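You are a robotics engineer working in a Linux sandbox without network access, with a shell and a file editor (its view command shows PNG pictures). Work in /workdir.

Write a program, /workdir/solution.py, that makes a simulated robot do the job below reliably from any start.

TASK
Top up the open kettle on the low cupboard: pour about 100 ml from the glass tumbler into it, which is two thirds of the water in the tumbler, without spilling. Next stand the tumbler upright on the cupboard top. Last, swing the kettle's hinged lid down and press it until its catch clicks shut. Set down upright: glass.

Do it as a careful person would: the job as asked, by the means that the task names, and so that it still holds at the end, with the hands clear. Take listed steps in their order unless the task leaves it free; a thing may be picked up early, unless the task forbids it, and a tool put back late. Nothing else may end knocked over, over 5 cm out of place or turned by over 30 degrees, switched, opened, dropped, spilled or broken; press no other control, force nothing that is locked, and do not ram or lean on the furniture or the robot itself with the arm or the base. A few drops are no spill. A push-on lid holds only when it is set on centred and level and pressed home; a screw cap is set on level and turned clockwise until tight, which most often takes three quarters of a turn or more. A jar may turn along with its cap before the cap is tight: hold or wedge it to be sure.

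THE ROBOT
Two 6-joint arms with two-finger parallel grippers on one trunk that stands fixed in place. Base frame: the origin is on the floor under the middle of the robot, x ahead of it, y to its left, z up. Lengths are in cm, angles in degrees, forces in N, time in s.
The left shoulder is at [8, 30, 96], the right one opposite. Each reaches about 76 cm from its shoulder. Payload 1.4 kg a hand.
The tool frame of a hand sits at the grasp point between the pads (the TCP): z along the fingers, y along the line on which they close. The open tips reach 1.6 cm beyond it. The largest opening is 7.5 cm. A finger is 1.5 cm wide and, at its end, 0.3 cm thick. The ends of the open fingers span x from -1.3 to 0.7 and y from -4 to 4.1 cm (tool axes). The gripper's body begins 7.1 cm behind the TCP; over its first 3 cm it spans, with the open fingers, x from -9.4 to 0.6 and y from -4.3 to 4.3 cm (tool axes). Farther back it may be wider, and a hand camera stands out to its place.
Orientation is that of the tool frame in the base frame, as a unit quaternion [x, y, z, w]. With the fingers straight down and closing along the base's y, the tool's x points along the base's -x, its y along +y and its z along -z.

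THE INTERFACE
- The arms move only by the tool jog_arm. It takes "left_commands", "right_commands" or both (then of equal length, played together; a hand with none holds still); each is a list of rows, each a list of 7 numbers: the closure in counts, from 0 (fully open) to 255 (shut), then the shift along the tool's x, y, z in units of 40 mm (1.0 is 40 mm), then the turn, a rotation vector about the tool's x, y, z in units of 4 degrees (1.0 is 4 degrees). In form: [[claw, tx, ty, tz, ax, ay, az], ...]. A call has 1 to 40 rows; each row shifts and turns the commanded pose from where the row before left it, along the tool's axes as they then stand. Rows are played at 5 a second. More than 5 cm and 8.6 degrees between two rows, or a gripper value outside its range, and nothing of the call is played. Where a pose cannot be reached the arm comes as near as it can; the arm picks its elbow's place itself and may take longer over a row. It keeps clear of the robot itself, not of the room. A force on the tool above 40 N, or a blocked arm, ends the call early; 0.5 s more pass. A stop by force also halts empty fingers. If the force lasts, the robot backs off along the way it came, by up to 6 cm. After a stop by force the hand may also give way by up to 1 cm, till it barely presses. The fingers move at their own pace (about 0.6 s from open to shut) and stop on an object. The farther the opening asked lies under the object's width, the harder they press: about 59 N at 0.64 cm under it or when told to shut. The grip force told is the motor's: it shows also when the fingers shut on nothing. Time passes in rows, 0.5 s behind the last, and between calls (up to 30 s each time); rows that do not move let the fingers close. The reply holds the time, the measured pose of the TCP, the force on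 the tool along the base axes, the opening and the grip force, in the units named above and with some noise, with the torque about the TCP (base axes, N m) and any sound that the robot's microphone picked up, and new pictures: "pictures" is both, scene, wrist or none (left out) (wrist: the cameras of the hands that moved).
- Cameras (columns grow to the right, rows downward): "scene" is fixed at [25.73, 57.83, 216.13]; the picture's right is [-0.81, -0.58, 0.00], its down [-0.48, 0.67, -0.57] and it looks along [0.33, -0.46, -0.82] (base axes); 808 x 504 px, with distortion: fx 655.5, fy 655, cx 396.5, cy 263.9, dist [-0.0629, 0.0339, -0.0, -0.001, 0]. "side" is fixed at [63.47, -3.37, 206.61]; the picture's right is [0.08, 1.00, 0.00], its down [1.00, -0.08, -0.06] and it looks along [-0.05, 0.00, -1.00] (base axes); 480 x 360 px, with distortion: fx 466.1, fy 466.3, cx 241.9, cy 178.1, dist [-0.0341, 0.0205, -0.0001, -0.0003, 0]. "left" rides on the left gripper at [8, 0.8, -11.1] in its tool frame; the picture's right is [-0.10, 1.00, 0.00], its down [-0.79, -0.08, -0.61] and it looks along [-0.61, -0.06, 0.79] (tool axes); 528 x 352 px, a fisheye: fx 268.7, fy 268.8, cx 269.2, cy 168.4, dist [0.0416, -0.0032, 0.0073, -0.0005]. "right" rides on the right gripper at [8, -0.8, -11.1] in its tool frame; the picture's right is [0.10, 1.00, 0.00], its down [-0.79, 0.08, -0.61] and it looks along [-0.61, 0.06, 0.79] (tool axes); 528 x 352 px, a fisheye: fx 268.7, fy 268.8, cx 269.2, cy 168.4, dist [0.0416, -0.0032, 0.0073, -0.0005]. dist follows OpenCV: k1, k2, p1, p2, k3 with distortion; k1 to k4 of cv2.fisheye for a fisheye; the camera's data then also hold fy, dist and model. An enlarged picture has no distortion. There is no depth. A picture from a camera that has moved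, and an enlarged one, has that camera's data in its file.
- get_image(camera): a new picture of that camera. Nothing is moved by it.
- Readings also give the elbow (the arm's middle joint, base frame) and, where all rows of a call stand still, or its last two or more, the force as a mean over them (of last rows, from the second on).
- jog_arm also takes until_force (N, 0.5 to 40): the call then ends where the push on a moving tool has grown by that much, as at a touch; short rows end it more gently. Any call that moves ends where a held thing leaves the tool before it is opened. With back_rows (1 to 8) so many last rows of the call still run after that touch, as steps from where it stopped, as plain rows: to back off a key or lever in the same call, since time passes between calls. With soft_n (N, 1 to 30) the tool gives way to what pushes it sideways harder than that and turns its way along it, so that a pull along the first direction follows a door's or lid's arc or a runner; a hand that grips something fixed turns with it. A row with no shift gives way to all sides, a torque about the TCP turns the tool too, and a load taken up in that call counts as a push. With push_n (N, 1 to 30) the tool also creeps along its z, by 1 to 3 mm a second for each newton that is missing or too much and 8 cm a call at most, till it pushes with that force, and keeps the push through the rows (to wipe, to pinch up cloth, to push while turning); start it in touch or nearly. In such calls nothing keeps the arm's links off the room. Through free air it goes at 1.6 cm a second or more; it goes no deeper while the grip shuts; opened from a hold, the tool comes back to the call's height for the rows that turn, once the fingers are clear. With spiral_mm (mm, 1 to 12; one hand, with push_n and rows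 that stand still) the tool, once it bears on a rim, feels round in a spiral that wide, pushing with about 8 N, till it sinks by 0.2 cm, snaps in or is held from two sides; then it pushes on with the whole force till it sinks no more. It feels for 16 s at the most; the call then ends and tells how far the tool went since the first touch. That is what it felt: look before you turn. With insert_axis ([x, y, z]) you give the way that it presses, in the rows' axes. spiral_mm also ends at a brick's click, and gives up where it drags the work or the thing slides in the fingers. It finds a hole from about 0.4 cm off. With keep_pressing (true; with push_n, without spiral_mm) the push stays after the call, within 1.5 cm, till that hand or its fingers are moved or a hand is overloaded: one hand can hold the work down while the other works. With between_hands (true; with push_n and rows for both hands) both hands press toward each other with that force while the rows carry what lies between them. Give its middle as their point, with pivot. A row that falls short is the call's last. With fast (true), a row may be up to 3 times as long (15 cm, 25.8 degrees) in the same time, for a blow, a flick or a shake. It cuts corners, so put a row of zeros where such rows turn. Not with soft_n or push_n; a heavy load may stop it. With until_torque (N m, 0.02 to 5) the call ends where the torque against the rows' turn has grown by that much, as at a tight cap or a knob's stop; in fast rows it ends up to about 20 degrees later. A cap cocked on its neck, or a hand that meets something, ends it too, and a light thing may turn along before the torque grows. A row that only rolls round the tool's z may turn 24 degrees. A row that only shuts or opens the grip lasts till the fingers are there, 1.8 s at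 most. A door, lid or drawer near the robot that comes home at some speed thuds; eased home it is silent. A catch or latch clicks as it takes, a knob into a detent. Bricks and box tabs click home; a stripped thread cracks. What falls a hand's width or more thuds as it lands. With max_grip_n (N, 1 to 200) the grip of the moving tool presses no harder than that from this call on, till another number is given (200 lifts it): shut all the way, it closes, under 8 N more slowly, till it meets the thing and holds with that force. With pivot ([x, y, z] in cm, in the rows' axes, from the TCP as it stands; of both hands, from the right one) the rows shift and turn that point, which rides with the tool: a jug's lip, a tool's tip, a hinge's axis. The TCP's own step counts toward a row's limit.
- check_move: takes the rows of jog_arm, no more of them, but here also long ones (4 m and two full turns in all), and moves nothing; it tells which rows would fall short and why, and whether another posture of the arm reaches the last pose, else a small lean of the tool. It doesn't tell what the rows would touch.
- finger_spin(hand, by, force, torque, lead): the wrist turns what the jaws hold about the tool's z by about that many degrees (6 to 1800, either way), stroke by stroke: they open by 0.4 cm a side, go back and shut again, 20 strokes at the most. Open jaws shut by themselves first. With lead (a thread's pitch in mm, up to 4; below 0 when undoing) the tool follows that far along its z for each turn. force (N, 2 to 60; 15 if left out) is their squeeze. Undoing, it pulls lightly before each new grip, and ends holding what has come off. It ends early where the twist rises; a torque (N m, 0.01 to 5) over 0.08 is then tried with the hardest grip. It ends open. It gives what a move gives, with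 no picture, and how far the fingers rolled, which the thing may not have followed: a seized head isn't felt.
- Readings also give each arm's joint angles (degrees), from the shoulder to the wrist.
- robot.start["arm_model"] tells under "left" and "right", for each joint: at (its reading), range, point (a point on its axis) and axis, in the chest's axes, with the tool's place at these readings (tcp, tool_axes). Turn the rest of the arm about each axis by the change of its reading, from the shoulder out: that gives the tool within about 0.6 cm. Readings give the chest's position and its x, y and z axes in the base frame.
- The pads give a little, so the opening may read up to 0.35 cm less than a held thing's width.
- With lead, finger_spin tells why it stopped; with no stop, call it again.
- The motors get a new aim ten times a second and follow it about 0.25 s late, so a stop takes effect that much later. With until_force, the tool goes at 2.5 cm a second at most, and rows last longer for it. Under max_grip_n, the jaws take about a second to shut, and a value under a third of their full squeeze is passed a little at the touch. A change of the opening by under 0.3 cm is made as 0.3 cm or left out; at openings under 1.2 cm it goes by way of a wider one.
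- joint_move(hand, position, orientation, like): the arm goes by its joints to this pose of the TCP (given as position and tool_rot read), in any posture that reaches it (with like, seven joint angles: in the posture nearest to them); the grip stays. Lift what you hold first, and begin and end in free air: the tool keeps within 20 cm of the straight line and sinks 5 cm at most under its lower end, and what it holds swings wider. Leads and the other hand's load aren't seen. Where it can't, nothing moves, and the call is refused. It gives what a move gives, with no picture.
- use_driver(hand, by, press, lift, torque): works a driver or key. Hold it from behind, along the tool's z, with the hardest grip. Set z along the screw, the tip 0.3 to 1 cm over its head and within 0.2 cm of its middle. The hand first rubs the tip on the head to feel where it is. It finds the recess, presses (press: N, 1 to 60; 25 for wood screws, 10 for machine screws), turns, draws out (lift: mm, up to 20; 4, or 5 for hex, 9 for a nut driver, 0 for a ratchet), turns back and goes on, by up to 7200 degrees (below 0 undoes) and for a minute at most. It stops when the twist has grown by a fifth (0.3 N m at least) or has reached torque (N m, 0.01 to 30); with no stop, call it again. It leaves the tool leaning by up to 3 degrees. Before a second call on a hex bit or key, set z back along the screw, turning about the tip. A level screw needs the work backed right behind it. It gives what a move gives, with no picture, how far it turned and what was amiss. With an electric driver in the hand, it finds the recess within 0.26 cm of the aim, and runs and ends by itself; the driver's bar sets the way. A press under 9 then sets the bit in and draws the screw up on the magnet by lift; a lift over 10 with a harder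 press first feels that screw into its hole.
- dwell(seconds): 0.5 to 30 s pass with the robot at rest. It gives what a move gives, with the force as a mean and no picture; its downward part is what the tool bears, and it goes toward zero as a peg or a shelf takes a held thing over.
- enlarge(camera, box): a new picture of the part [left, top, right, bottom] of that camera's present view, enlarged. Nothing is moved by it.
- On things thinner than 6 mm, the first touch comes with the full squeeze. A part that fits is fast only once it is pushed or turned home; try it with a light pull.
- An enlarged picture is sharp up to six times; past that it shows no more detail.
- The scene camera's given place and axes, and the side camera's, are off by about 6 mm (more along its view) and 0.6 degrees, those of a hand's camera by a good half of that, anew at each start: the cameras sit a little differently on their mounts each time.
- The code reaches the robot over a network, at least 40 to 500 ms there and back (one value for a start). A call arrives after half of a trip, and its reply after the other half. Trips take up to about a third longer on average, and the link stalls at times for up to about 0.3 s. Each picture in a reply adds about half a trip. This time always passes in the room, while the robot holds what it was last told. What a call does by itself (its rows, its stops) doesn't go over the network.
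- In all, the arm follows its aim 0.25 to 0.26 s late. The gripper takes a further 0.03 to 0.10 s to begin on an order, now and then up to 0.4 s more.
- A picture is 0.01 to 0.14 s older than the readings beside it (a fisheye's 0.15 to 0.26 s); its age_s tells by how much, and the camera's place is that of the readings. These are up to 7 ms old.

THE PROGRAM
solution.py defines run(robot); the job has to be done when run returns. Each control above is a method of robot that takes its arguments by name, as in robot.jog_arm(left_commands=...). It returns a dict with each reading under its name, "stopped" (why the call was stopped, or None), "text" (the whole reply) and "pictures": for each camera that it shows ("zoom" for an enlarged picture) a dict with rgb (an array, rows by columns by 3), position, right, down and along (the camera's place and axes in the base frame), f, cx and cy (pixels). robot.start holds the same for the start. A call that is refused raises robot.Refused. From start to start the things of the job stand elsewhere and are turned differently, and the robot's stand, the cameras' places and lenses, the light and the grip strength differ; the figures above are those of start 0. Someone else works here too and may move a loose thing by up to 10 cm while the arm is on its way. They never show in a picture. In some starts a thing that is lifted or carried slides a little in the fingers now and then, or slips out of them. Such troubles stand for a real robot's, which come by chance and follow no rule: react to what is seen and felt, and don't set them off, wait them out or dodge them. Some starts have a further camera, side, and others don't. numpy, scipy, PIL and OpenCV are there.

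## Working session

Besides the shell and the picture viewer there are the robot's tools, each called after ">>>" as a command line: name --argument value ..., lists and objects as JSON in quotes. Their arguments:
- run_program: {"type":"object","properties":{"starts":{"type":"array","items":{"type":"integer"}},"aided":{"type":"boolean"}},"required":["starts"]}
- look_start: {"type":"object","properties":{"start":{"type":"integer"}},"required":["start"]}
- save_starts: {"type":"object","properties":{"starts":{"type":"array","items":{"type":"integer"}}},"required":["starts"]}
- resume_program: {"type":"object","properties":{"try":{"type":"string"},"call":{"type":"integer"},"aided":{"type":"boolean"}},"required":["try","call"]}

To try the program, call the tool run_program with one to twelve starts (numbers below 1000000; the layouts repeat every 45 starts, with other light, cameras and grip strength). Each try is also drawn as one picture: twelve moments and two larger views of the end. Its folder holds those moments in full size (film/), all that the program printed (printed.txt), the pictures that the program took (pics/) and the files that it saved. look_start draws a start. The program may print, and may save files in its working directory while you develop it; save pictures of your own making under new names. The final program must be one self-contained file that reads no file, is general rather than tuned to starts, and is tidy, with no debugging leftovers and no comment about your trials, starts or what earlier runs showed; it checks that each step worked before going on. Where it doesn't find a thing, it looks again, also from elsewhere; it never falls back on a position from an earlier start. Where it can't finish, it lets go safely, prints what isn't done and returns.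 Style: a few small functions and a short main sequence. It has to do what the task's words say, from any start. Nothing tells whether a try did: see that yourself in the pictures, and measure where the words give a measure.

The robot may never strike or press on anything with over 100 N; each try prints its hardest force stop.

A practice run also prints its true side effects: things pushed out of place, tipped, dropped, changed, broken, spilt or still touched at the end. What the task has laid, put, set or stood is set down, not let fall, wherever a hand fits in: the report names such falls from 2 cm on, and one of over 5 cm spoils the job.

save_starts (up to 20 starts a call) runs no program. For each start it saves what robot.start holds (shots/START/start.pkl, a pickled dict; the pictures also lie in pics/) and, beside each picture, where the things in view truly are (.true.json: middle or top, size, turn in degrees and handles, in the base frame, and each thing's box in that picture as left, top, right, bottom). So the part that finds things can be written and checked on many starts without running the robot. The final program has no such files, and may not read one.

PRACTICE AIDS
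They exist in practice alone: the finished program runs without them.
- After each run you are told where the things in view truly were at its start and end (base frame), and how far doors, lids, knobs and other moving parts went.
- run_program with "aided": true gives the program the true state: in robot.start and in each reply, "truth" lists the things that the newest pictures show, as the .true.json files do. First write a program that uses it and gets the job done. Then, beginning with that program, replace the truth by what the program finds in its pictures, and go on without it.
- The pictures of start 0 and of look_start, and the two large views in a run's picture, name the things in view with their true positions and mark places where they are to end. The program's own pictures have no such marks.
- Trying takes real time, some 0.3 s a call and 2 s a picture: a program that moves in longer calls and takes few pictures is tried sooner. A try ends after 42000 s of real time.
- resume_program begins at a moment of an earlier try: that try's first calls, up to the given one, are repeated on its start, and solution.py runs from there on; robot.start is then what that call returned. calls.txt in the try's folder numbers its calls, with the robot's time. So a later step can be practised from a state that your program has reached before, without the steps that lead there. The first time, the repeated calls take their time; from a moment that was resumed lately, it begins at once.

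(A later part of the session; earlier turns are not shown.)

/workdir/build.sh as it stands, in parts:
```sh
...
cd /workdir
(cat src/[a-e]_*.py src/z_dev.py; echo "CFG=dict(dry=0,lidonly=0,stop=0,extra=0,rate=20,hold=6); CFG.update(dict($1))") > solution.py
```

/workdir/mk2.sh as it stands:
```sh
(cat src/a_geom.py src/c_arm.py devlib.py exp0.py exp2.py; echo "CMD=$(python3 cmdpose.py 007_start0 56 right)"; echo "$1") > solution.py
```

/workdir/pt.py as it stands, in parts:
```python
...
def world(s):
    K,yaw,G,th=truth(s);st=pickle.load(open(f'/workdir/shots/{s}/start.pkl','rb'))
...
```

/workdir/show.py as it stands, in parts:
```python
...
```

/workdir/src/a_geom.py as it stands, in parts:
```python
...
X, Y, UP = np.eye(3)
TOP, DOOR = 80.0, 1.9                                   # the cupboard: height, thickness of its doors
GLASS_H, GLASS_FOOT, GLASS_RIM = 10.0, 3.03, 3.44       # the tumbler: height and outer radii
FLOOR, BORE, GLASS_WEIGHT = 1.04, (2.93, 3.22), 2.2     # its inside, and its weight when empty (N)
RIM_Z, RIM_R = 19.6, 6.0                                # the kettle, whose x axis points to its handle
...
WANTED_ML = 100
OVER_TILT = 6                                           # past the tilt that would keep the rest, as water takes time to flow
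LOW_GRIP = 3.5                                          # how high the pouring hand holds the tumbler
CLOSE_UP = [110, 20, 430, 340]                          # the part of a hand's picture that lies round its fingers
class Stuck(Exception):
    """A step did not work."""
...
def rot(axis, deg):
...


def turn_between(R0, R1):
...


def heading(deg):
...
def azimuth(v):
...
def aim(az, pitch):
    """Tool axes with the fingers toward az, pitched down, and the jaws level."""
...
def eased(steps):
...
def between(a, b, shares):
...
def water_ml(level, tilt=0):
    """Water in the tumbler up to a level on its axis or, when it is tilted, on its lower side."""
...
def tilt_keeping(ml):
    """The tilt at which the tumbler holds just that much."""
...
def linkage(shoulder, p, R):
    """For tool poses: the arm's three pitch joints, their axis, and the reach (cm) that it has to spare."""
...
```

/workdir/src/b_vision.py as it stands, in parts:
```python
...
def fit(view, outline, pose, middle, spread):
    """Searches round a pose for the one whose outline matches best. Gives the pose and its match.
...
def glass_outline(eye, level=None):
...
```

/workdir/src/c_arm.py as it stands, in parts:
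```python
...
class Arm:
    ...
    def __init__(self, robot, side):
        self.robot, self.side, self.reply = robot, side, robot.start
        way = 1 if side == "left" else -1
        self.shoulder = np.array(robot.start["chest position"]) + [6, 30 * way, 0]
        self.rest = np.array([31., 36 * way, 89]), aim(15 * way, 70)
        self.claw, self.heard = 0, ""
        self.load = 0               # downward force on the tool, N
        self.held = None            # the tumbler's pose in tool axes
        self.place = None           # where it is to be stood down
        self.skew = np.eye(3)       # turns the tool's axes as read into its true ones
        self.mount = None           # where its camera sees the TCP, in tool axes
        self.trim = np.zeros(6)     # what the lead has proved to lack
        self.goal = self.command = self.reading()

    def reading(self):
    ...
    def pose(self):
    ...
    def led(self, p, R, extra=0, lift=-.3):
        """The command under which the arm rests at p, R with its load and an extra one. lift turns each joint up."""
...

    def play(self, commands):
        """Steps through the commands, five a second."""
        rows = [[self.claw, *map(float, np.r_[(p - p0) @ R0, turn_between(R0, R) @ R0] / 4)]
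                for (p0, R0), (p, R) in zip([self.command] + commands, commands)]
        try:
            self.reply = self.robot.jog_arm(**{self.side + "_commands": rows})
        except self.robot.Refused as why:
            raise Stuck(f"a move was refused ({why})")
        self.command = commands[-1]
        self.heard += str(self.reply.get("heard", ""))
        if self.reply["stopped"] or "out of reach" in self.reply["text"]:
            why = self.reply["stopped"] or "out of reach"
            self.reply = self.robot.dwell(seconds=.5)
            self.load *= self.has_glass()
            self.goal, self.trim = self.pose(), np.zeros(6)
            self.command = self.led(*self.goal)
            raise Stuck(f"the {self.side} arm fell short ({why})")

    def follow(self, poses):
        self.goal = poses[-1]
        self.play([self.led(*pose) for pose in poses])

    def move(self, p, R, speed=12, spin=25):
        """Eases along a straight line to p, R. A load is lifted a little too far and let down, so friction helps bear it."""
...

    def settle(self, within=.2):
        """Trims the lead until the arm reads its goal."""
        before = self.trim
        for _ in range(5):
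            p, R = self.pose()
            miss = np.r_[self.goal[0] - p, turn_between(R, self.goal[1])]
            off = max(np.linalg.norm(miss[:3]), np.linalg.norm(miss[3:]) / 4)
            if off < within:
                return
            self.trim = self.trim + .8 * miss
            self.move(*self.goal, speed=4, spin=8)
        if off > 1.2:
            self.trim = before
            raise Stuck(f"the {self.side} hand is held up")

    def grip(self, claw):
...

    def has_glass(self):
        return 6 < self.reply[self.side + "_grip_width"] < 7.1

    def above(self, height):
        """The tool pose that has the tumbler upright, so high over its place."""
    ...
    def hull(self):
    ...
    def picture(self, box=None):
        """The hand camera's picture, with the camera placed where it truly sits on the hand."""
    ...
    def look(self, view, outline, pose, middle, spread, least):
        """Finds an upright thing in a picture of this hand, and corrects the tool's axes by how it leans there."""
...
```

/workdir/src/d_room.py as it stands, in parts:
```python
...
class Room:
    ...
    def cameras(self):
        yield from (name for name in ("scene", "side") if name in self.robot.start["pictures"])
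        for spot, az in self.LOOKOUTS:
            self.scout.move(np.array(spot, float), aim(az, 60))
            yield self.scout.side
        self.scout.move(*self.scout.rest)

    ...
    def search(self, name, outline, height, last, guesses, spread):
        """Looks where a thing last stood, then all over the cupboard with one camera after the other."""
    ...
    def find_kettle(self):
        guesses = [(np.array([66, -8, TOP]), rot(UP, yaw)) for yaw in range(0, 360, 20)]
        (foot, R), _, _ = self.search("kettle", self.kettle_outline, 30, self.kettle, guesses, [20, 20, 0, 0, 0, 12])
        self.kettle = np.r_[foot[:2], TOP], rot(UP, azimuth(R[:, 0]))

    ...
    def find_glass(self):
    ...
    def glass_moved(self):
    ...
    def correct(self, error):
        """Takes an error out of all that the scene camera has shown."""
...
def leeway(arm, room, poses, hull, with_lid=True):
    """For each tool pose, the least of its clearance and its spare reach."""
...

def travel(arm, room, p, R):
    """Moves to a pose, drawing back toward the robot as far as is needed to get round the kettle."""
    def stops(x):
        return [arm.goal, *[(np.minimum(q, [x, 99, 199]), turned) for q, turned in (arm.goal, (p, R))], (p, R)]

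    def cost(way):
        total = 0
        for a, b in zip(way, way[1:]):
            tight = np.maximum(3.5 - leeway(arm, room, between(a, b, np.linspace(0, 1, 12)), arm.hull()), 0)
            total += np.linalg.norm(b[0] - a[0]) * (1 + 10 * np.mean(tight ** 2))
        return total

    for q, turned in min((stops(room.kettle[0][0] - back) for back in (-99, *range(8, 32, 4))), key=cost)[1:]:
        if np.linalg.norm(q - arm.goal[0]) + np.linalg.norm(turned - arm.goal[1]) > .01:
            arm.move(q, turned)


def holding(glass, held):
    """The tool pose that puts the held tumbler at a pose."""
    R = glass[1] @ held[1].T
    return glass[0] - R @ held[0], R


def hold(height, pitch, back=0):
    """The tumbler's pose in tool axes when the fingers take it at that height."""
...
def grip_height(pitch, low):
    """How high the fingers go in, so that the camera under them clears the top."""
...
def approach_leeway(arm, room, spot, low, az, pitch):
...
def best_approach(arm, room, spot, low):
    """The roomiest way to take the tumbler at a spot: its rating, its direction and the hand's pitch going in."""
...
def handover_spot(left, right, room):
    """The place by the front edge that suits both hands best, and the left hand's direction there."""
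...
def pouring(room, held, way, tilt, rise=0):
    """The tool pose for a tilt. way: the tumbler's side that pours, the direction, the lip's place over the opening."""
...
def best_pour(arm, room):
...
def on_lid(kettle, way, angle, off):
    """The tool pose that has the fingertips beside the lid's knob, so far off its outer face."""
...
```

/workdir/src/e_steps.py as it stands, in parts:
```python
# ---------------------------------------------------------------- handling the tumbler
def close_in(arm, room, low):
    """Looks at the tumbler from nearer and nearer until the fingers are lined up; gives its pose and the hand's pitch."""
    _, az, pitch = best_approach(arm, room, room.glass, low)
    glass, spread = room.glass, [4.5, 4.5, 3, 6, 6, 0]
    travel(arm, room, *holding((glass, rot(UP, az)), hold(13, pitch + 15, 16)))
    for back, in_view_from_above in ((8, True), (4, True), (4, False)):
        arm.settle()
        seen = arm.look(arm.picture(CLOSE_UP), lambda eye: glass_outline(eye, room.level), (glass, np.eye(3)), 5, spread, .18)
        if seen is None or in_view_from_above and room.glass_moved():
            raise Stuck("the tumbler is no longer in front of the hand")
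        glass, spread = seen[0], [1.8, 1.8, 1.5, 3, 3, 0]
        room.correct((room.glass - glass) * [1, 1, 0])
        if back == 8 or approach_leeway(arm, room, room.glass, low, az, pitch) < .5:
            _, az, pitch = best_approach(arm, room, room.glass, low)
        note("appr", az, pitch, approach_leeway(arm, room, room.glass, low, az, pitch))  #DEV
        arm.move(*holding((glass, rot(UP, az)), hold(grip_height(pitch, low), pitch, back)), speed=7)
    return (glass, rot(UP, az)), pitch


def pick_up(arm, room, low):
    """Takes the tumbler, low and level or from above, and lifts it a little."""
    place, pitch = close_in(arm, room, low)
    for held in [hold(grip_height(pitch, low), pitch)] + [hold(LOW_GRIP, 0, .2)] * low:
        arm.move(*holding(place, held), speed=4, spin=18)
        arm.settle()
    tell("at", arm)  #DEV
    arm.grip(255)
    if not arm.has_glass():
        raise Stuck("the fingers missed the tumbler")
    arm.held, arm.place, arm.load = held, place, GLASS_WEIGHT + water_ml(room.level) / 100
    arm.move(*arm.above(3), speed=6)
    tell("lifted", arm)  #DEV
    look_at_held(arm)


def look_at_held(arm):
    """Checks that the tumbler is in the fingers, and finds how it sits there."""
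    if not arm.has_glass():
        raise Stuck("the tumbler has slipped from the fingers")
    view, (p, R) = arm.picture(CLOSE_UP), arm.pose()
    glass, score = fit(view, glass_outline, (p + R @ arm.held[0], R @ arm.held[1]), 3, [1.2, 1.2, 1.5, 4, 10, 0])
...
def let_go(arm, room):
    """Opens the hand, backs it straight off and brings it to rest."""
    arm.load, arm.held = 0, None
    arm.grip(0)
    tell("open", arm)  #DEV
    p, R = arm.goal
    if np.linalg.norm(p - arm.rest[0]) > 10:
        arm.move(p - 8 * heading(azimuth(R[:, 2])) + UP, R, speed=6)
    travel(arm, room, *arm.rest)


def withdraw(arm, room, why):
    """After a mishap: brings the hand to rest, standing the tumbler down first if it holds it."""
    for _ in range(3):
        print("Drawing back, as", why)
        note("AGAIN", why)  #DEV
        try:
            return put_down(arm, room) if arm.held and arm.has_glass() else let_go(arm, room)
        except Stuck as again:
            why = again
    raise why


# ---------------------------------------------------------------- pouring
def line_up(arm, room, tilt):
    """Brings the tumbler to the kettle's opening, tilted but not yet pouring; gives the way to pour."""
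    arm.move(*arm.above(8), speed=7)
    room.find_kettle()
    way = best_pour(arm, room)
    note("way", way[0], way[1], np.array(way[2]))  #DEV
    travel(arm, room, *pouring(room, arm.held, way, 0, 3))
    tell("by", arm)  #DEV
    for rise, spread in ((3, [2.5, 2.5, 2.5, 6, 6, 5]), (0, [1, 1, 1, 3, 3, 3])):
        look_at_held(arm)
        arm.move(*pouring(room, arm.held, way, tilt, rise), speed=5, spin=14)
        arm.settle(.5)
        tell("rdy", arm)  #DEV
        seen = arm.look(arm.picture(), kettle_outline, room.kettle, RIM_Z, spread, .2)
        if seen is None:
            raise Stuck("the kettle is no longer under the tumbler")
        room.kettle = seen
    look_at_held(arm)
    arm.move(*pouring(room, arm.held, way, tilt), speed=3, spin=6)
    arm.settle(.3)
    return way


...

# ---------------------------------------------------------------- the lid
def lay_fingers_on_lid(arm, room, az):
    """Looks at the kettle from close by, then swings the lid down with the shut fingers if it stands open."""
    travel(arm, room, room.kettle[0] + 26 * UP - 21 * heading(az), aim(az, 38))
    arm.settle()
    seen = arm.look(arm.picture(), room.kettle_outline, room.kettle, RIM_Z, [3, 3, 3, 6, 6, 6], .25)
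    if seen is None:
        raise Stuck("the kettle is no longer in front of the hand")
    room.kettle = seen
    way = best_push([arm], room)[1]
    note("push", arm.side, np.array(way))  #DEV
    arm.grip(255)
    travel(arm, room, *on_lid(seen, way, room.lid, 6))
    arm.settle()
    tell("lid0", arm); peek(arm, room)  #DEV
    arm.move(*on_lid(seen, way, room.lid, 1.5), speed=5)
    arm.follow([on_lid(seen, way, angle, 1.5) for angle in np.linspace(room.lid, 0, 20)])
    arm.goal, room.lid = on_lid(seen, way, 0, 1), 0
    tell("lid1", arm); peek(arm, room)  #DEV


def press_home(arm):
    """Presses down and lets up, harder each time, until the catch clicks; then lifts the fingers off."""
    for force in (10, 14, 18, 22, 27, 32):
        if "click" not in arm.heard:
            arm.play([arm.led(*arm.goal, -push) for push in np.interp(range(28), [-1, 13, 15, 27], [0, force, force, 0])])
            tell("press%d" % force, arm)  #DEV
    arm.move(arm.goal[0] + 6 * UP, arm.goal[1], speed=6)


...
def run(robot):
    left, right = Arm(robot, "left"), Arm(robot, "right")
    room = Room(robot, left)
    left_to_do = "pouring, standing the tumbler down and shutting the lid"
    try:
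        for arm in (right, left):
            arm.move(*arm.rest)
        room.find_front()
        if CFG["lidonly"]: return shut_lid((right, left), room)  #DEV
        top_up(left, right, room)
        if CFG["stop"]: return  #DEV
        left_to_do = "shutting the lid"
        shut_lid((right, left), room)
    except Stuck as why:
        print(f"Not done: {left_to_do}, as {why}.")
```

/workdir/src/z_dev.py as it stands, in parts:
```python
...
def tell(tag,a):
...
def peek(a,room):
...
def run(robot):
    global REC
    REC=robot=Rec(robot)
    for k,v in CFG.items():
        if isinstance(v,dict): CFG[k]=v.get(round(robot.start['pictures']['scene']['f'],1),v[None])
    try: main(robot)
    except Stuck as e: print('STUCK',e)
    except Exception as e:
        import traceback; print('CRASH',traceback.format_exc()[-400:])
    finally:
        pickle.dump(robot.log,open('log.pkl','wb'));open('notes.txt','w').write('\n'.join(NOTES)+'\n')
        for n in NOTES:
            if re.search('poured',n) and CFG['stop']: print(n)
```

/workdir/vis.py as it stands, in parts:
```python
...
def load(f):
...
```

View /workdir/pics/m.png

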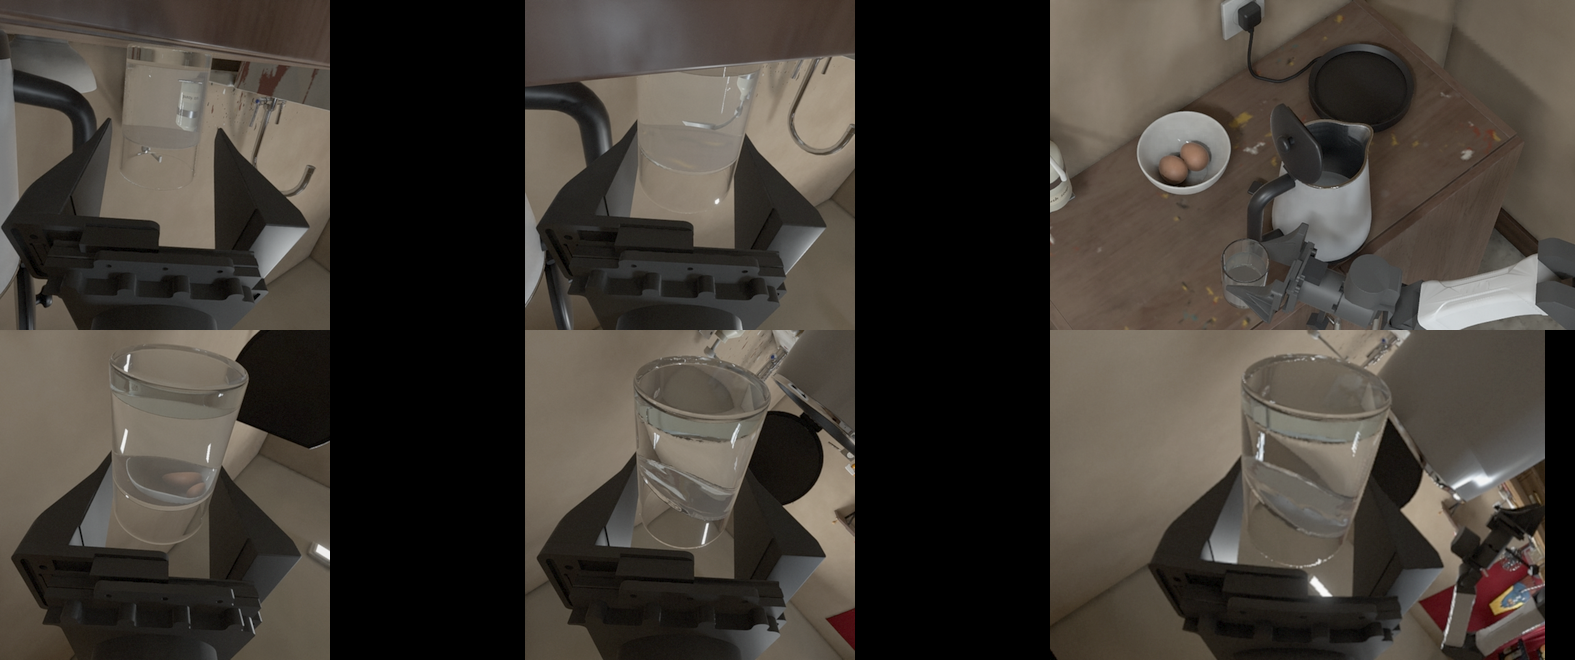

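```bash
cd /workdir && cp -r src src_v2 && python3 show.py 021_start6 right 40 110 | cut -c1-110; python3 - <<'E'
import pickle
s=pickle.load(open('/workdir/shots/0/start.pkl','rb'))
for j in s['arm_model']['right']['joints'] if 'joints' in s['arm_model']['right'] else s['arm_model']['right']: print(j)
E
cat pt.py; cat mock.py | head -60
```

```text
43 19 t 81.2 [40.84  3.48 92.68] az 24 pit 46 sp 12.7 [ 48  21 100  17 107  18] Fz 1.1 w 7.51 0.1  
44 2 t 82.3 [40.96  3.6  92.89] az 24 pit 45 sp 12.7 [ 48  21 100  17 106  18] Fz 1.2 w 7.51 0.1  
45 2 t 83.5 [41.07  3.99 93.14] az 24 pit 45 sp 12.7 [ 48  21  99  17 107  17] Fz 0.2 w 7.51 0.0  
46 2 t 84.8 [41.18  4.05 93.2 ] az 24 pit 45 sp 12.7 [ 48  21  99  17 107  17] Fz 1.7 w 7.51 0.2  
47 2 t 86.0 [41.08  3.93 92.94] az 24 pit 45 sp 12.7 [ 48  21  99  17 107  17] Fz 1.3 w 7.51 0.1  
50 9 t 90.4 [47.16  6.79 84.85] az 25 pit 32 sp 12.4 [ 46  37 104 -17 108  12] Fz 1.8 w 7.51 0.0  
51 2 t 91.6 [47.38  6.65 84.67] az 24 pit 32 sp 12.3 [ 46  38 104 -18 109  12] Fz 0.0 w 7.51 0.0  
54 5 t 94.7 [51.84  8.25 84.79] az 24 pit 31 sp 10.9 [ 44  45  90 -13 107  11] Fz 0.9 w 7.51 0.1  
55 2 t 95.9 [51.9   8.17 84.77] az 24 pit 32 sp 10.8 [ 44  45  90 -12 107  10] Fz 0.0 w 7.51 0.1  
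57 2 t 97.8 [51.94  8.12 84.72] az 24 pit 32 sp 10.7 [ 43  45  90 -11 106  10] Fz 0.5 w 7.51 0.1  
58 7 t 100.0 [55.48  9.69 84.81] az 24 pit 32 sp 7.1 [ 42  53  75  -4 105   9] Fz 0.0 w 7.51 0.1  
59 10 t 102.8 [55.78  9.91 83.46] az 25 pit 2 sp 4.8 [ 43  61  95 -64 109   1] Fz 2.0 w 7.51 0.0  
60 2 t 103.9 [55.44  9.76 83.12] az 24 pit 2 sp 4.6 [ 44  62  96 -65 109   1] Fz 1.6 w 7.51 0.1  
61 2 t 105.1 [55.37  9.7  82.79] az 24 pit 2 sp 4.7 [ 44  62  96 -65 109   1] Fz 1.9 w 7.51 0.1  
62 5 t 107.1 [55.28  9.86 82.82] az 25 pit 2 sp 4.7 [ 44  62  96 -65 109   0] Fz 3.1 w 6.43 54.7  
63 16 t 111.2 [55.02  9.46 84.67] az 24 pit 4 sp 5.4 [ 44  57  98 -61 110   0] Fz -2.1 w 6.43 55.3  
65 14 t 115.4 [55.2   9.54 90.21] az 24 pit 1 sp 6.0 [ 44  50  99 -58 110   0] Fz -6.2 w 6.43 54.7  
67 13 t 120.2 [42.46  9.59 90.6 ] az 24 pit 0 sp 3.4 [ 57  39 123 -72 123  -1] Fz -1.3 w 6.43 55.4  
68 22 t 125.4 [ 42.13 -20.81 106.49] az 60 pit 1 sp 1.9 [-11  -8 137 -37  19   0] Fz -2.2 w 6.43 55.5  
69 17 t 129.6 [ 65.03 -21.24 106.89] az 60 pit 0 sp 2.9 [ -6  40  75 -23  24   0] Fz -2.5 w 6.43 55.0  
71 21 t 135.2 [ 65.24 -21.43 105.88] az 54 pit 21 sp 4.1 [ -2  38  60  26  39 -57] Fz -3.6 w 6.43 54.7  
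72 12 t 138.4 [ 65.36 -20.65 107.04] az 55 pit 19 sp 3.9 [ -2  38  59  26  38 -56] Fz -3.3 w 6.43 55.2  
75 12 t 142.9 [ 64.8  -19.62 103.92] az 55 pit 18 sp 5.7 [  0  35  72  14  38 -55] Fz -1.9 w 6.43 54.8  
78 12 t 147.7 [ 64.84 -19.82 103.62] az 56 pit 17 sp 5.4 [ -1  35  73  11  37 -52] Fz -2.9 w 6.43 55.2  
79 12 t 150.9 [ 64.89 -20.01 103.31] az 56 pit 17 sp 5.3 [ -1  35  73  11  36 -52] Fz -2.0 w 6.43 54.5  
80 25 t 156.7 [ 65.06 -20.01 104.25] az 59 pit 9 sp 3.8 [ -3  38  74  -2  29 -33] Fz -0.8 w 6.43 55.1  
81 12 t 159.9 [ 64.84 -19.78 105.64] az 61 pit -1 sp 2.7 [ -5  41  77 -30  24   4] Fz -1.1 w 6.43 54.4  
83 17 t 164.9 [ 41.79 -19.85 105.25] az 62 pit -0 sp 1.9 [ -9  -6 140 -45  19   4] Fz -2.5 w 6.43 54.0  
84 22 t 170.0 [42.19  9.85 86.08] az 25 pit 1 sp 1.9 [ 57  47 123 -79 122   3] Fz -2.1 w 6.43 54.2  
85 14 t 173.6 [55.46 10.   86.22] az 25 pit 1 sp 5.0 [ 44  57  97 -63 108   2] Fz -2.2 w 6.43 54.1  
87 12 t 177.5 [55.4   9.97 84.66] az 25 pit 1 sp 4.7 [ 44  59  96 -65 108   2] Fz -3.8 w 6.43 54.3  
88 14 t 181.1 [55.19  9.75 82.9 ] az 25 pit 2 sp 4.3 [ 44  62  96 -67 108   2] Fz 5.2 w 6.43 53.7  
89 5 t 183.9 [55.13  9.82 82.95] az 25 pit 2 sp 4.4 [ 44  62  96 -67 108   2] Fz -0.8 w 7.51 0.0  
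90 8 t 186.3 [48.2   6.27 82.76] az 26 pit 3 sp 1.8 [ 47  54 118 -79 111   2] Fz -3.6 w 7.51 0.0  
91 21 t 191.3 [ 30.76 -35.67  88.71] az -12 pit 72 sp 10.3 [-13  -7 132  37  90   1] Fz -0.2 w 7.51 0.0  
95 13 t 197.2 [ 42.15 -17.99 105.29] az 20 pit 40 sp 11.3 [ 17 -10 109  32  88   0] Fz -3.1 w 7.51 0.0  
96 2 t 198.4 [ 42.76 -17.78 106.06] az 20 pit 39 sp 11.2 [ 17  -9 107  32  88   0] Fz -2.2 w 7.51 0.0  
97 2 t 199.6 [ 42.65 -17.79 106.  ] az 19 pit 40 sp 11.2 [ 18  -9 107  32  89   1] Fz -4.1 w 7.51 0.0  
99 5 t 202.7 [ 42.66 -17.8  106.02] az 19 pit 40 sp 11.2 [ 18  -9 107  32  89   1] Fz -0.5 w 0.0 41.9  
100 5 t 204.5 [ 49.91 -13.46 108.6 ] az 20 pit 41 sp 7.9 [21 12 79 41 90  1] Fz -4.5 w 0.0 42.2  
101 2 t 205.7 [ 49.79 -13.57 108.48] az 20 pit 42 sp 7.7 [21 12 78 42 91  1] Fz -2.7 w 0.0 42.4  
102 6 t 207.8 [ 54.07 -13.33 107.82] az 19 pit 42 sp 5.3 [19 21 67 44 90  0] Fz -4.2 w 0.0 42.5  
103 20 t 212.5 [ 62.38 -13.63 101.84] az 19 pit 42 sp 2.7 [16 40 52 40 87 -2] Fz 3.3 w 0.0 42.6  
104 28 t 219.2 [ 63.24 -13.74 101.54] az 19 pit 40 sp 2.9 [15 40 53 36 87 -2] Fz 3.9 w 0.0 41.8  
105 28 t 225.6 [ 63.28 -14.01 101.13] az 19 pit 40 sp 3.0 [15 41 54 36 87 -2] Fz -0.2 w 0.0 42.3 click 
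106 7 t 227.8 [ 62.59 -13.95 107.47] az 19 pit 41 sp -0.2 [15 52 16 62 87 -2] Fz 0.0 w 0.0 42.1  
107 19 t 232.4 [ 30.8  -35.83  89.31] az -17 pit 73 sp 9.8 [-13  -7 131  39  91   2] Fz -0.3 w 0.0 42.9  
at
range
point
axis
slides
tcp
tool_axes
from vt import *
for f in ("c_arm","d_room"): exec(open(f'/workdir/src/{f}.py').read())
import sys,types
from multiprocessing import Pool
def world(s):
    K,yaw,G,th=truth(s);st=pickle.load(open(f'/workdir/shots/{s}/start.pkl','rb'))
    C=np.array(th['kettle base']['centre'])+[-3.2-20.2,25.2,0] if 'kettle base' in th else np.array(th['low cupboard top']['top'])-[20.2,0,0];C[2]=80
    rb=types.SimpleNamespace(start=st);L,R=Arm(rb,'left'),Arm(rb,'right');room=Room(rb,L);room.kettle=K,rot(UP,yaw);room.glass=G;room.front=C
    return L,R,room,yaw
def one(s):
    L,R,room,yaw=world(s);t=time.time()
    a=best_approach(L,room,room.glass,False);d=best_approach(R,room,room.glass,True)
    S,az=handover_spot(L,R,room);b=best_approach(R,room,S,True)
    R.held=hold(3.5,0);w=best_pour(R,room);lw=leeway(R,room,[pouring(room,R.held,w,t) for t in (0,20,35,52,76)],R.hull())
    arm,pw=best_push((R,L),room)
    l2=[leeway(arm,room,[on_lid(room.kettle,pw,82,6)],hand_hull(0))[0],leeway(arm,room,[on_lid(room.kettle,pw,a,1.5) for a in (80,55,25,0)],hand_hull(0)[20:],False).min()]
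    return f"{s} y{yaw:.0f} L{a[0]:.1f} d{d[0]:.0f} Sy{S[1]:.0f} R{b[0]:.1f},{b[1]:.0f},{b[2]} pour{w} {lw.round(1)} lid {arm.side[0]}{pw[0]},{pw[1]:.0f},{pw[2]} {l2[0]:.1f} {l2[1]:.1f} t{time.time()-t:.0f}"
if __name__=='__main__': print('\n'.join(Pool(2).map(one,list(map(int,sys.argv[1:])) or range(35))))
"""kinematic mock: checks row limits, reach, boxes"""
import pickle,sys,runpy,copy,os,numpy as np
from scipy.spatial.transform import Rotation as Rot
from plan0 import truth
ns={};exec(open('/workdir/src/a_geom.py').read(),ns)
class Mock:
    class Refused(Exception):pass
    def __init__(s,n):
        s.start=pickle.load(open(f'/workdir/shots/{n}/start.pkl','rb'));s.K,s.yaw,s.G,th=truth(n)
        s.start['truth']=list(th.values());s.r=copy.copy(s.start);s.n=0;s.t=0;s.worst=99;s.gap=99
        s.p={h:(np.array(s.r[h+'_position']),Rot.from_quat(s.r[h+'_tool_rot']).as_matrix()) for h in('left','right')}
    def jog_arm(s,**kw):
        s.n+=1
        for h in('left','right'):
            rows=kw.get(h+'_commands',[]);assert len(rows)<=40
            p,R=s.p[h]
            for r in rows:
                k=3 if kw.get('fast') else 1
                assert np.linalg.norm(r[1:4])*4<=5*k and np.linalg.norm(r[4:])*4<=8.6*k and 0<=r[0]<=255,r
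                p=p+R@np.array(r[1:4])*4;R=R@Rot.from_rotvec(np.array(r[4:])*4,degrees=True).as_matrix()
                m=ns['spare_reach'](np.array([6,30 if h=='left' else -30,96]),p,R)
                g=ns['kettle_gap'](p+ns['HAND']@R.T,(s.K,ns['rot']([0,0,1],s.yaw)))
                if m<s.worst:s.worst,s.wn=m,s.n
                if g<s.gap:s.gap,s.gn=g,s.n
            s.t+=len(rows)*.2
            s.p[h]=p,R;s.r[h+'_position']=p.round(2).tolist();s.r[h+'_tool_rot']=Rot.from_matrix(R).as_quat().tolist()
        s.t+=.9
        return copy.copy(s.r)
    def enlarge(s,camera,box):
        H,W=s.start['pictures'][camera]['rgb'].shape[:2];assert 0<=box[0]<box[2]<=W and 0<=box[1]<box[3]<=H,box
        return s.r
    def get_image(s,camera): return s.r
if __name__=='__main__':
    os.makedirs('/tmp/mk',exist_ok=True);os.chdir('/tmp/mk')
    for n in map(int,sys.argv[1:]):
        m=Mock(n);runpy.run_path('/workdir/solution.py')['run'](m);print(n,'calls',m.n,'t',round(m.t),'reach %.1f@%d gap %.1f@%d'%(m.worst,m.wn,m.gap,m.gn))
```

```bash
cd /workdir && python3 - <<'E'
import re
def sub(f,a,b,n=1):
    s=open(f).read(); assert s.count(a)>=1,(f,a); assert n!=1 or s.count(a)==1,(f,a,s.count(a)); open(f,'w').write(s.replace(a,b))
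A,B,C,D,E_='src/a_geom.py','src/b_vision.py','src/c_arm.py','src/d_room.py','src/e_steps.py'
s=open(C).read()
i=s.index("    def follow(self, poses):"); j=s.index("    def settle(self")
s=s[:i]+'''    def move(self, *stops, speed=13, spin=30):
        """Goes smoothly by way of the stops. A load is carried a little high and let down at the end, so friction helps bear it."""
        self.goal, start = stops[-1], self.command
        way = [self.led(*stop, lift=2) for stop in stops] if self.load else [self.led(*stop) for stop in stops]
        way = np.array([np.r_[p, turn_between(start[1], R)] for p, R in [start, *way, self.led(*self.goal)]])
        steps = np.diff(way[:-1], axis=0)
        rows = 5 * np.maximum(np.linalg.norm(steps[:, :3] * [1, 1, 1.7], axis=1) / speed, np.linalg.norm(steps[:, 3:], axis=1) / spin)
        times = np.cumsum([0, *rows * min(1, 29 / (rows.sum() + .01)), 7 if self.load else 0])
        blend = 5 if times[-1] > 3 else 2
        path = [np.convolve(np.interp(np.arange(2 - blend, times[-1] + blend), times, part), np.ones(blend) / blend, "valid") for part in way.T]
        self.play([(at[:3], rot(at[3:], 1) @ start[1]) for at in np.transpose(path)])

    def resume(self):
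        """Sets the command anew where the free hand is, as a move that fell short leaves it unknown."""
        p, R = self.reading()
        self.reply = self.robot.joint_move(hand=self.side, position=list(p), orientation=list(Rot.from_matrix(R).as_quat()),
                                           like=self.reply[self.side + "_joint angles"])
        self.command, self.lost = (p, R), False

'''+s[j:]
s=s.replace("self.move(*self.goal, speed=4, spin=8)","self.move(self.goal, speed=7, spin=10)")
s=s.replace("self.command = self.led(*self.goal)\n            raise","self.command, self.lost = self.led(*self.goal), True\n            raise")
s=s.replace('''self.claw, self.heard = 0, ""''','''self.claw, self.heard, self.lost = 0, "", False''')
open(C,'w').write(s)

sub(D,"self.scout.move(np.array(spot, float), aim(az, 60))","self.scout.move((np.array(spot, float), aim(az, 60)))")
sub(D,"self.scout.move(*self.scout.rest)","self.scout.move(self.scout.rest)",2)
sub(D,'''(foot, R), _, _ = self.search("kettle", self.kettle_outline, 30, self.kettle, guesses, [20, 20, 0, 0, 0, 12])''',
'''last = self.kettle and (np.r_[self.kettle[0][:2], TOP], self.kettle[1])
        (foot, R), _, _ = self.search("kettle", self.kettle_outline, 30, last, guesses, [20, 20, 0, 0, 0, 12])''')
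s=open(D).read()
i=s.index("def travel(arm"); j=s.index("def holding(")
s=s[:i]+'''def route(arm, room, pose, lift=0):
    """The stops on the way to a pose, drawing back toward the robot as far as is needed to get round the kettle."""
    def stops(x):
        return [start, *[(np.minimum(p, [x, 99, 199]), R) for p, R in (start, pose)], pose]

    def cost(way):
        total = 0
        for a, b in zip(way, way[1:]):
            tight = np.maximum(3.5 - leeway(arm, room, between(a, b, np.linspace(0, 1, 12)), arm.hull()), 0)
            total += np.linalg.norm(b[0] - a[0]) * (1 + 10 * np.mean(tight ** 2))
        return total

    start = arm.goal[0] + lift * UP, arm.goal[1]
    return min((stops(room.kettle[0][0] - back) for back in (-99, *range(8, 32, 4))), key=cost)


'''+s[j:]
open(D,'w').write(s)

s=open(E_).read()
i=s.index("def close_in("); j=s.index("def withdraw(")
s=s[:i]+'''def close_in(arm, room, low):
    """Looks at the tumbler from nearer and nearer until the fingers are lined up; gives its pose and the hand's pitch."""
    _, az, pitch = best_approach(arm, room, room.glass, low)
    glass, spread = room.glass, [4.5, 4.5, 3, 6, 6, 0]
    arm.move(*route(arm, room, holding((glass, rot(UP, az)), hold(13, pitch + 15, 16))))
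    for back, in_view_from_above in ((8, True), (4, True), (4, False)):
        arm.settle()
        seen = arm.look(arm.picture(CLOSE_UP), lambda eye: glass_outline(eye, room.level), (glass, np.eye(3)), 5, spread, .18)
        if seen is None or in_view_from_above and room.glass_moved():
            raise Stuck("the tumbler is no longer in front of the hand")
        glass, spread = seen[0], [1.8, 1.8, 1.5, 3, 3, 0]
        room.correct((room.glass - glass) * [1, 1, 0])
        if back == 8 or approach_leeway(arm, room, room.glass, low, az, pitch) < .5:
            _, az, pitch = best_approach(arm, room, room.glass, low)
        note("appr", az, pitch, approach_leeway(arm, room, room.glass, low, az, pitch))  #DEV
        if approach_leeway(arm, room, room.glass, low, az, pitch) < -.5:
            raise Stuck("the tumbler is out of reach")
        arm.move(holding((glass, rot(UP, az)), hold(grip_height(pitch, low), pitch, back)), speed=9)
    return (glass, rot(UP, az)), pitch


def take(arm, room, low):
    """Grips the tumbler, low and level or from above."""
    place, pitch = close_in(arm, room, low)
    for held in [hold(grip_height(pitch, low), pitch)] + [hold(LOW_GRIP, 0, .2)] * low:
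        arm.move(holding(place, held), speed=5, spin=20)
        arm.settle()
    tell("at", arm)  #DEV
    arm.grip(255)
    if not arm.has_glass():
        raise Stuck("the fingers missed the tumbler")
    arm.held, arm.place, arm.width, arm.trim = held, place, arm.opening(), np.zeros(6)
    arm.load = GLASS_WEIGHT + water_ml(room.level) / 100


def look_at_held(arm):
    """Checks that the tumbler is in the fingers, and finds how it sits there."""
    if not arm.has_glass():
        raise Stuck("the tumbler has slipped from the fingers")
    view, (p, R), (foot, axes) = arm.picture(CLOSE_UP), arm.pose(), arm.held
    felt = (arm.opening() - arm.width) * GLASS_H / 2 / (GLASS_RIM - GLASS_FOOT)
    glass, score = max((fit(view, glass_outline, (p + R @ (foot - slid * axes[:, 2]), R @ axes), 3, [1.2, 1.2, 1.5, 4, 10, 0])
                        for slid in [0] + [felt] * (abs(felt) > 1)), key=lambda f: f[1])
    note("held", score, felt, (glass[0] - p) @ R - arm.held[0], turn_between(arm.held[1], R.T @ glass[1]))  #DEV
    if score > .28:
        arm.held, arm.width = ((glass[0] - p) @ R, R.T @ glass[1]), arm.opening()


def put_down(arm, room, lift=0):
    """Stands the tumbler at the arm's place, lets go and draws the hand back."""
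    arm.move(*route(arm, room, arm.above(4), lift))
    look_at_held(arm)
    arm.move(arm.above(1.5), speed=8)
    arm.settle(.4)
    tell("over", arm)  #DEV
    arm.load, arm.goal = 0, arm.above(0)
    arm.play(between(arm.command, arm.led(*arm.goal), eased(14)))
    tell("down", arm)  #DEV
    room.glass = np.r_[arm.place[0][:2], TOP]
    let_go(arm, room)


def let_go(arm, room):
    """Opens the hand, backs it straight off and brings it to rest."""
    arm.load, arm.held = 0, None
    arm.grip(0)
    tell("open", arm)  #DEV
    p, R = arm.goal
    if np.linalg.norm(p - arm.rest[0]) > 10:
        arm.move((p - 8 * heading(azimuth(R[:, 2])) + UP, R), speed=7)
    arm.trim = np.zeros(6)
    arm.move(*route(arm, room, arm.rest))
    if arm.lost:
        arm.resume()


'''+s[j:]
i=s.index("def line_up("); j=s.index("# ---------------------------------------------------------------- the lid")
s=s[:i]+'''def check_hold(arm):
    look_at_held(arm)
    foot, axes = arm.held
    if abs(foot @ axes[:, 2] + LOW_GRIP) > 1.8 or abs(axes[2, 2]) > .22:
        raise Stuck("the tumbler has slid in the fingers")


def line_up(arm, room, tilt):
    """Brings the tumbler to the kettle's opening, tilted but not yet pouring; gives the way to pour."""
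    arm.move(*route(arm, room, pouring(room, arm.held, best_pour(arm, room), 0, 3), lift=3)[:-1])
    tell("near", arm)  #DEV
    check_hold(arm)
    room.find_kettle()
    way = best_pour(arm, room)
    note("way", way[0], way[1], np.array(way[2]))  #DEV
    arm.move(*route(arm, room, pouring(room, arm.held, way, 0, 3)))
    tell("by", arm)  #DEV
    for rise, spread in ((3, [2.5, 2.5, 2.5, 6, 6, 5]), (0, [1, 1, 1, 3, 3, 3])):
        check_hold(arm)
        arm.move(pouring(room, arm.held, way, tilt, rise), speed=8, spin=16)
        arm.settle(.5)
        tell("rdy", arm)  #DEV
        seen = arm.look(arm.picture(), kettle_outline, room.kettle, RIM_Z, spread, .2)
        if seen is None:
            raise Stuck("the kettle is no longer under the tumbler")
        room.kettle = seen
    check_hold(arm)
    arm.move(pouring(room, arm.held, way, tilt), speed=7, spin=10)
    arm.settle(.3)
    return way


def pour(arm, room, keep):
    """Tips the tumbler briskly, so that the water leaves its lip cleanly, and rights it when just so much is left."""
    start, end = min(tilt_keeping(water_ml(room.level)) - 12, 36), tilt_keeping(keep) + OVER_TILT
    way = line_up(arm, room, start)
    tell("go%.1f" % start, arm); peek(arm, room)  #DEV
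    note("end lee", leeway(arm, room, [pouring(room, arm.held, way, end)], arm.hull()), linkage(arm.shoulder, *pouring(room, arm.held, way, end))[2])  #DEV
    if CFG["dry"]: end = start + 4  #DEV
    tilts = np.r_[np.linspace(start, end, 11)[1:], [end] * 5, np.linspace(end, 20, 11)[1:]]
    leaving = np.interp(range(len(tilts)), [8, 18], [(water_ml(room.level) - keep) / 100, 0])
    arm.load = GLASS_WEIGHT + keep / 100
    try:
        arm.play([arm.led(*pouring(room, arm.held, way, tilt), extra) for tilt, extra in zip(tilts, leaving)])
    finally:
        arm.move(pouring(room, arm.held, way, 0, 2))
    tell("up", arm); peek(arm, room)  #DEV
    look_at_held(arm)


def top_up(left, right, room):
    """Pours, after handing the tumbler over where need be, until it stands again with the right amount left."""
    room.find_glass()
    full = water_ml(room.level)
    keep, poured = np.clip(full - (WANTED_ML + full * 2 / 3) / 2, 35, 70), False
    for _ in range(9):
        room.find_kettle()
        room.find_glass()
        note("room", room.glass, room.level, water_ml(room.level))  #DEV
        if poured: note("poured", full - water_ml(room.level), "of", full, "aim", full - keep)  #DEV
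        if poured and CFG["dry"]: return  #DEV
        if poured and water_ml(room.level) < keep + 12:
            print(f"Poured about {full - water_ml(room.level):.0f} ml of {full:.0f} ml; the tumbler stands.")
            return
        here, there = (best_approach(right, room, at, True)[0] for at in (room.glass, handover_spot(left, right, room)[0]))
        note("rating", here, there)  #DEV
        arm = right if here > min(there - .8, 1.6) else left
        try:
            take(arm, room, low=arm is right)
            if arm is right:
                pour(right, room, keep)
                poured = True
            else:
                spot, az = handover_spot(left, right, room)
                left.place = np.r_[spot[:2], left.place[0][2]], rot(UP, az)
            put_down(arm, room, lift=2 * (arm is left))
        except Stuck as why:
            withdraw(arm, room, why)
    raise Stuck("the tumbler could not be emptied far enough")


'''+s[j:]
open(E_,'w').write(s)
sub(E_,"travel(arm, room, room.kettle[0] + 26 * UP - 21 * heading(az), aim(az, 38))","arm.move(*route(arm, room, (room.kettle[0] + 26 * UP - 21 * heading(az), aim(az, 38))))")
sub(E_,"travel(arm, room, *on_lid(seen, way, room.lid, 6))","arm.move(*route(arm, room, on_lid(seen, way, room.lid, 6)))")
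sub(E_,"""    arm.move(*on_lid(seen, way, room.lid, 1.5), speed=5)
    arm.follow([on_lid(seen, way, angle, 1.5) for angle in np.linspace(room.lid, 0, 20)])
""","""    arm.move(*[on_lid(seen, way, angle, 1.5) for angle in np.linspace(room.lid, 0, 12)], speed=4)
""")
sub(E_,"arm.move(arm.goal[0] + 6 * UP, arm.goal[1], speed=6)","p, R = arm.goal\n    arm.move((p + 4 * UP - 4 * R[:, 2], R), speed=8)")
sub(E_,"travel(arm, room, *arm.rest)","arm.move(*route(arm, room, arm.rest))")
sub(E_,"arm.move(*arm.rest)","arm.move(arm.rest)")
sub(C,'''    def has_glass(self):
        return 6 < self.reply[self.side + "_grip_width"] < 7.1
''','''    def opening(self):
        return self.reply[self.side + "_grip_width"]

    def has_glass(self):
        return 6 < self.opening() < 7.1
''')
sub(C,"        self.place = None           # where it is to be stood down\n","        self.width = None           # the opening that went with it\n        self.place = None           # where it is to be stood down\n")
E
grep -n "travel\|\.move(\|follow" src/*.py | grep -v "def "
cat > tm.py <<'E'
from pt import *
def note(*a): pass
class RB:
    class Refused(Exception): pass
    def __init__(s,st): s.start=st
    def jog_arm(s,**kw):
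        r=np.array(list(kw.values())[0]); print(len(r),'max %.1f cm %.1f deg'%(4*np.linalg.norm(r[:,1:4],axis=1).max(),4*np.linalg.norm(r[:,4:],axis=1).max()),end=' | '); return {**s.start,'stopped':None,'text':''}
for s in (14,24,6,2,7,16):
    L,R,room,yaw=world(s); L.robot=R.robot=RB(L.robot.start)
    for a in (L,R): a.move(a.rest)
    _,az,p=best_approach(L,room,room.glass,False); L.move(*route(L,room,holding((room.glass,rot(UP,az)),hold(13,p+15,16))))
    L.held=hold(5.5,p);L.move(holding((room.glass,rot(UP,az)),L.held));L.move(L.goal);L.load=3.8;L.claw=255
    S,az=handover_spot(L,R,room);L.place=S,rot(UP,az);L.move(*route(L,room,L.above(4),2))
    assert np.allclose(L.command[0],L.led(*L.goal)[0])
    _,az,p=best_approach(R,room,S,True);R.move(*route(R,room,holding((S,rot(UP,az)),hold(13,p+15,16))));R.held=hold(3.5,0);R.place=S,rot(UP,az);R.move(R.above(0));R.load=3.8;R.claw=255
    w=best_pour(R,room);rt=route(R,room,pouring(room,R.held,w,0,3),3);R.move(*rt[:-1]);R.move(*route(R,room,rt[-1]));R.move(*route(R,room,R.above(4)))
    print('\n',s,[tuple(x[0].round().astype(int).tolist()) for x in rt])
E
python3 tm.py
```

```text
src/c_arm.py:87:            self.move(self.goal, speed=7, spin=10)
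src/d_room.py:20:            self.scout.move((np.array(spot, float), aim(az, 60)))
src/d_room.py:22:        self.scout.move(self.scout.rest)
src/d_room.py:48:                    self.scout.move(self.scout.rest)
src/e_steps.py:8:    arm.move(*route(arm, room, holding((glass, rot(UP, az)), hold(13, pitch + 15, 16))))
src/e_steps.py:21:        arm.move(holding((glass, rot(UP, az)), hold(grip_height(pitch, low), pitch, back)), speed=9)
src/e_steps.py:29:        arm.move(holding(place, held), speed=5, spin=20)
src/e_steps.py:54:    arm.move(*route(arm, room, arm.above(4), lift))
src/e_steps.py:56:    arm.move(arm.above(1.5), speed=8)
src/e_steps.py:73:        arm.move((p - 8 * heading(azimuth(R[:, 2])) + UP, R), speed=7)
src/e_steps.py:75:    arm.move(*route(arm, room, arm.rest))
src/e_steps.py:102:    arm.move(*route(arm, room, pouring(room, arm.held, best_pour(arm, room), 0, 3), lift=3)[:-1])
src/e_steps.py:108:    arm.move(*route(arm, room, pouring(room, arm.held, way, 0, 3)))
src/e_steps.py:112:        arm.move(pouring(room, arm.held, way, tilt, rise), speed=8, spin=16)
src/e_steps.py:120:    arm.move(pouring(room, arm.held, way, tilt), speed=7, spin=10)
src/e_steps.py:138:        arm.move(pouring(room, arm.held, way, 0, 2))
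src/e_steps.py:177:    arm.move(*route(arm, room, (room.kettle[0] + 26 * UP - 21 * heading(az), aim(az, 38))))
src/e_steps.py:186:    arm.move(*route(arm, room, on_lid(seen, way, room.lid, 6)))
src/e_steps.py:189:    arm.move(*[on_lid(seen, way, angle, 1.5) for angle in np.linspace(room.lid, 0, 12)], speed=4)
src/e_steps.py:201:    arm.move((p + 4 * UP - 4 * R[:, 2], R), speed=8)
src/e_steps.py:212:            arm.move(*route(arm, room, arm.rest))
src/e_steps.py:229:            arm.move(arm.rest)
9 max 2.2 cm 4.9 deg | 9 max 2.2 cm 4.9 deg | 13 max 2.5 cm 3.6 deg | 12 max 2.2 cm 1.9 deg | 2 max 0.0 cm 0.0 deg | 24 max 2.5 cm 2.2 deg | 23 max 2.6 cm 2.8 deg | 13 max 2.1 cm 3.2 deg | 40 max 2.0 cm 1.7 deg | 22 max 2.6 cm 1.4 deg | 40 max 2.7 cm 1.4 deg | 
 14 [(63, 13, 86), (56, 13, 86), (56, -13, 109), (75, -13, 109)]
9 max 2.1 cm 5.0 deg | 9 max 2.2 cm 4.9 deg | 17 max 2.6 cm 3.9 deg | 12 max 2.2 cm 1.9 deg | 2 max 0.0 cm 0.0 deg | 28 max 2.6 cm 2.5 deg | 23 max 2.6 cm 3.6 deg | 13 max 2.1 cm 3.2 deg | 40 max 2.3 cm 1.7 deg | 22 max 2.6 cm 1.4 deg | 40 max 2.8 cm 1.4 deg | 
 24 [(63, 17, 86), (51, 17, 86), (51, -12, 108), (71, -12, 108)]
9 max 2.1 cm 5.0 deg | 9 max 2.1 cm 4.9 deg | 11 max 2.5 cm 5.5 deg | 12 max 2.2 cm 1.9 deg | 1 max 0.0 cm 0.0 deg | 23 max 2.3 cm 2.4 deg | 21 max 2.6 cm 3.0 deg | 13 max 2.1 cm 5.1 deg | 40 max 2.5 cm 2.9 deg | 23 max 2.6 cm 1.4 deg | 40 max 3.0 cm 3.3 deg | 
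 6 [(54, 11, 86), (41, 11, 86), (41, -18, 108), (65, -18, 108)]
9 max 2.1 cm 5.0 deg | 9 max 2.2 cm 4.9 deg | 14 max 2.5 cm 4.2 deg | 12 max 2.2 cm 1.9 deg | 2 max 0.0 cm 0.0 deg | 20 max 1.6 cm 1.9 deg | 22 max 2.6 cm 2.7 deg | 13 max 2.1 cm 5.1 deg | 34 max 1.6 cm 1.8 deg | 16 max 1.1 cm 1.4 deg | 30 max 1.6 cm 1.8 deg | 
 2 [(59, 13, 86), (57, 13, 86), (57, 6, 108), (60, 6, 108)]
9 max 2.2 cm 4.8 deg | 9 max 2.2 cm 4.8 deg | 15 max 2.6 cm 3.5 deg | 12 max 2.2 cm 1.9 deg | 2 max 0.0 cm 0.0 deg | 21 max 1.6 cm 1.9 deg | 23 max 2.6 cm 3.3 deg | 13 max 2.1 cm 3.2 deg | 36 max 1.7 cm 2.2 deg | 15 max 1.0 cm 1.4 deg | 29 max 1.7 cm 2.3 deg | 
 7 [(63, 15, 86), (59, 15, 86), (59, 4, 107), (60, 4, 107)]
9 max 2.2 cm 4.9 deg | 9 max 2.2 cm 4.9 deg | 17 max 2.6 cm 3.2 deg | 12 max 2.2 cm 1.9 deg | 2 max 0.0 cm 0.0 deg | 22 max 1.6 cm 1.8 deg | 22 max 2.6 cm 3.2 deg | 13 max 2.1 cm 3.7 deg | 40 max 2.1 cm 1.7 deg | 19 max 2.1 cm 1.4 deg | 39 max 2.1 cm 1.4 deg | 
 16 [(64, 11, 86), (56, 11, 86), (56, -19, 107), (67, -19, 107)]
```

```bash
cd /workdir && cat > ed.py <<'E'
def sub(f,a,b,n=1):
    s=open(f).read(); assert s.count(a)>=1,(f,a); assert n!=1 or s.count(a)==1,(f,a,s.count(a)); open(f,'w').write(s.replace(a,b))
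A,B,C,D,E_='src/a_geom.py','src/b_vision.py','src/c_arm.py','src/d_room.py','src/e_steps.py'
E
python3 - <<'E'
from ed import *
sub(C,'''        try:
            self.reply = self.robot.jog_arm(**{self.side + "_commands": rows})
        except self.robot.Refused as why:
            raise Stuck(f"a move was refused ({why})")
''','''        self.call(self.robot.jog_arm, **{self.side + "_commands": rows})
''')
sub(C,'''    def play(self, commands):''','''    def call(self, control, **arguments):
        try:
            self.reply = control(**arguments)
        except self.robot.Refused as why:
            raise Stuck(f"a move was refused ({why})")

    def play(self, commands):''')
sub(C,"self.reply = self.robot.dwell(seconds=.5)","self.call(self.robot.dwell, seconds=.5)")
sub(C,'''        self.reply = self.robot.joint_move(hand=self.side, position=list(p), orientation=list(Rot.from_matrix(R).as_quat()),
                                           like=self.reply[self.side + "_joint angles"])
''','''        self.call(self.robot.joint_move, hand=self.side, position=p.tolist(), orientation=Rot.from_matrix(R).as_quat().tolist(),
                  like=self.reply[self.side + "_joint angles"])
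''')
sub(E_,'''def pour(arm, room, keep):''','''def pour(arm, room, way, start, keep):''')
sub(E_,'''    start, end = min(tilt_keeping(water_ml(room.level)) - 12, 36), tilt_keeping(keep) + OVER_TILT
    way = line_up(arm, room, start)
''','''    end = tilt_keeping(keep) + OVER_TILT
''')
sub(E_,'''                pour(right, room, keep)
                poured = True
''','''                tilt = min(tilt_keeping(water_ml(room.level)) - 12, 36)
                way, poured = line_up(right, room, tilt), True
                pour(right, room, way, tilt, keep)
''')
sub('src/z_dev.py',"if re.search('poured',n) and CFG['stop']: print(n)","pass")
sub(E_,'''        print("Drawing back, as", why)''','''        print("Drawing back, as", why)''')
sub(C,'''why = self.reply["stopped"] or "out of reach"''','''why = (self.reply["stopped"] or "out of reach").split(";")[0]''')
E
./build.sh "stop=0,dry=0,lidonly=0,peek=0,truth=0"; python3 tm.py | tail -2
```

```text
9 max 2.2 cm 4.9 deg | 9 max 2.2 cm 4.9 deg | 17 max 2.6 cm 3.2 deg | 12 max 2.2 cm 1.9 deg | 2 max 0.0 cm 0.0 deg | 22 max 1.6 cm 1.8 deg | 22 max 2.6 cm 3.2 deg | 13 max 2.1 cm 3.7 deg | 40 max 2.1 cm 1.7 deg | 19 max 2.1 cm 1.4 deg | 39 max 2.1 cm 1.4 deg | 
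 16 [(64, 11, 86), (56, 11, 86), (56, -19, 107), (67, -19, 107)]
```

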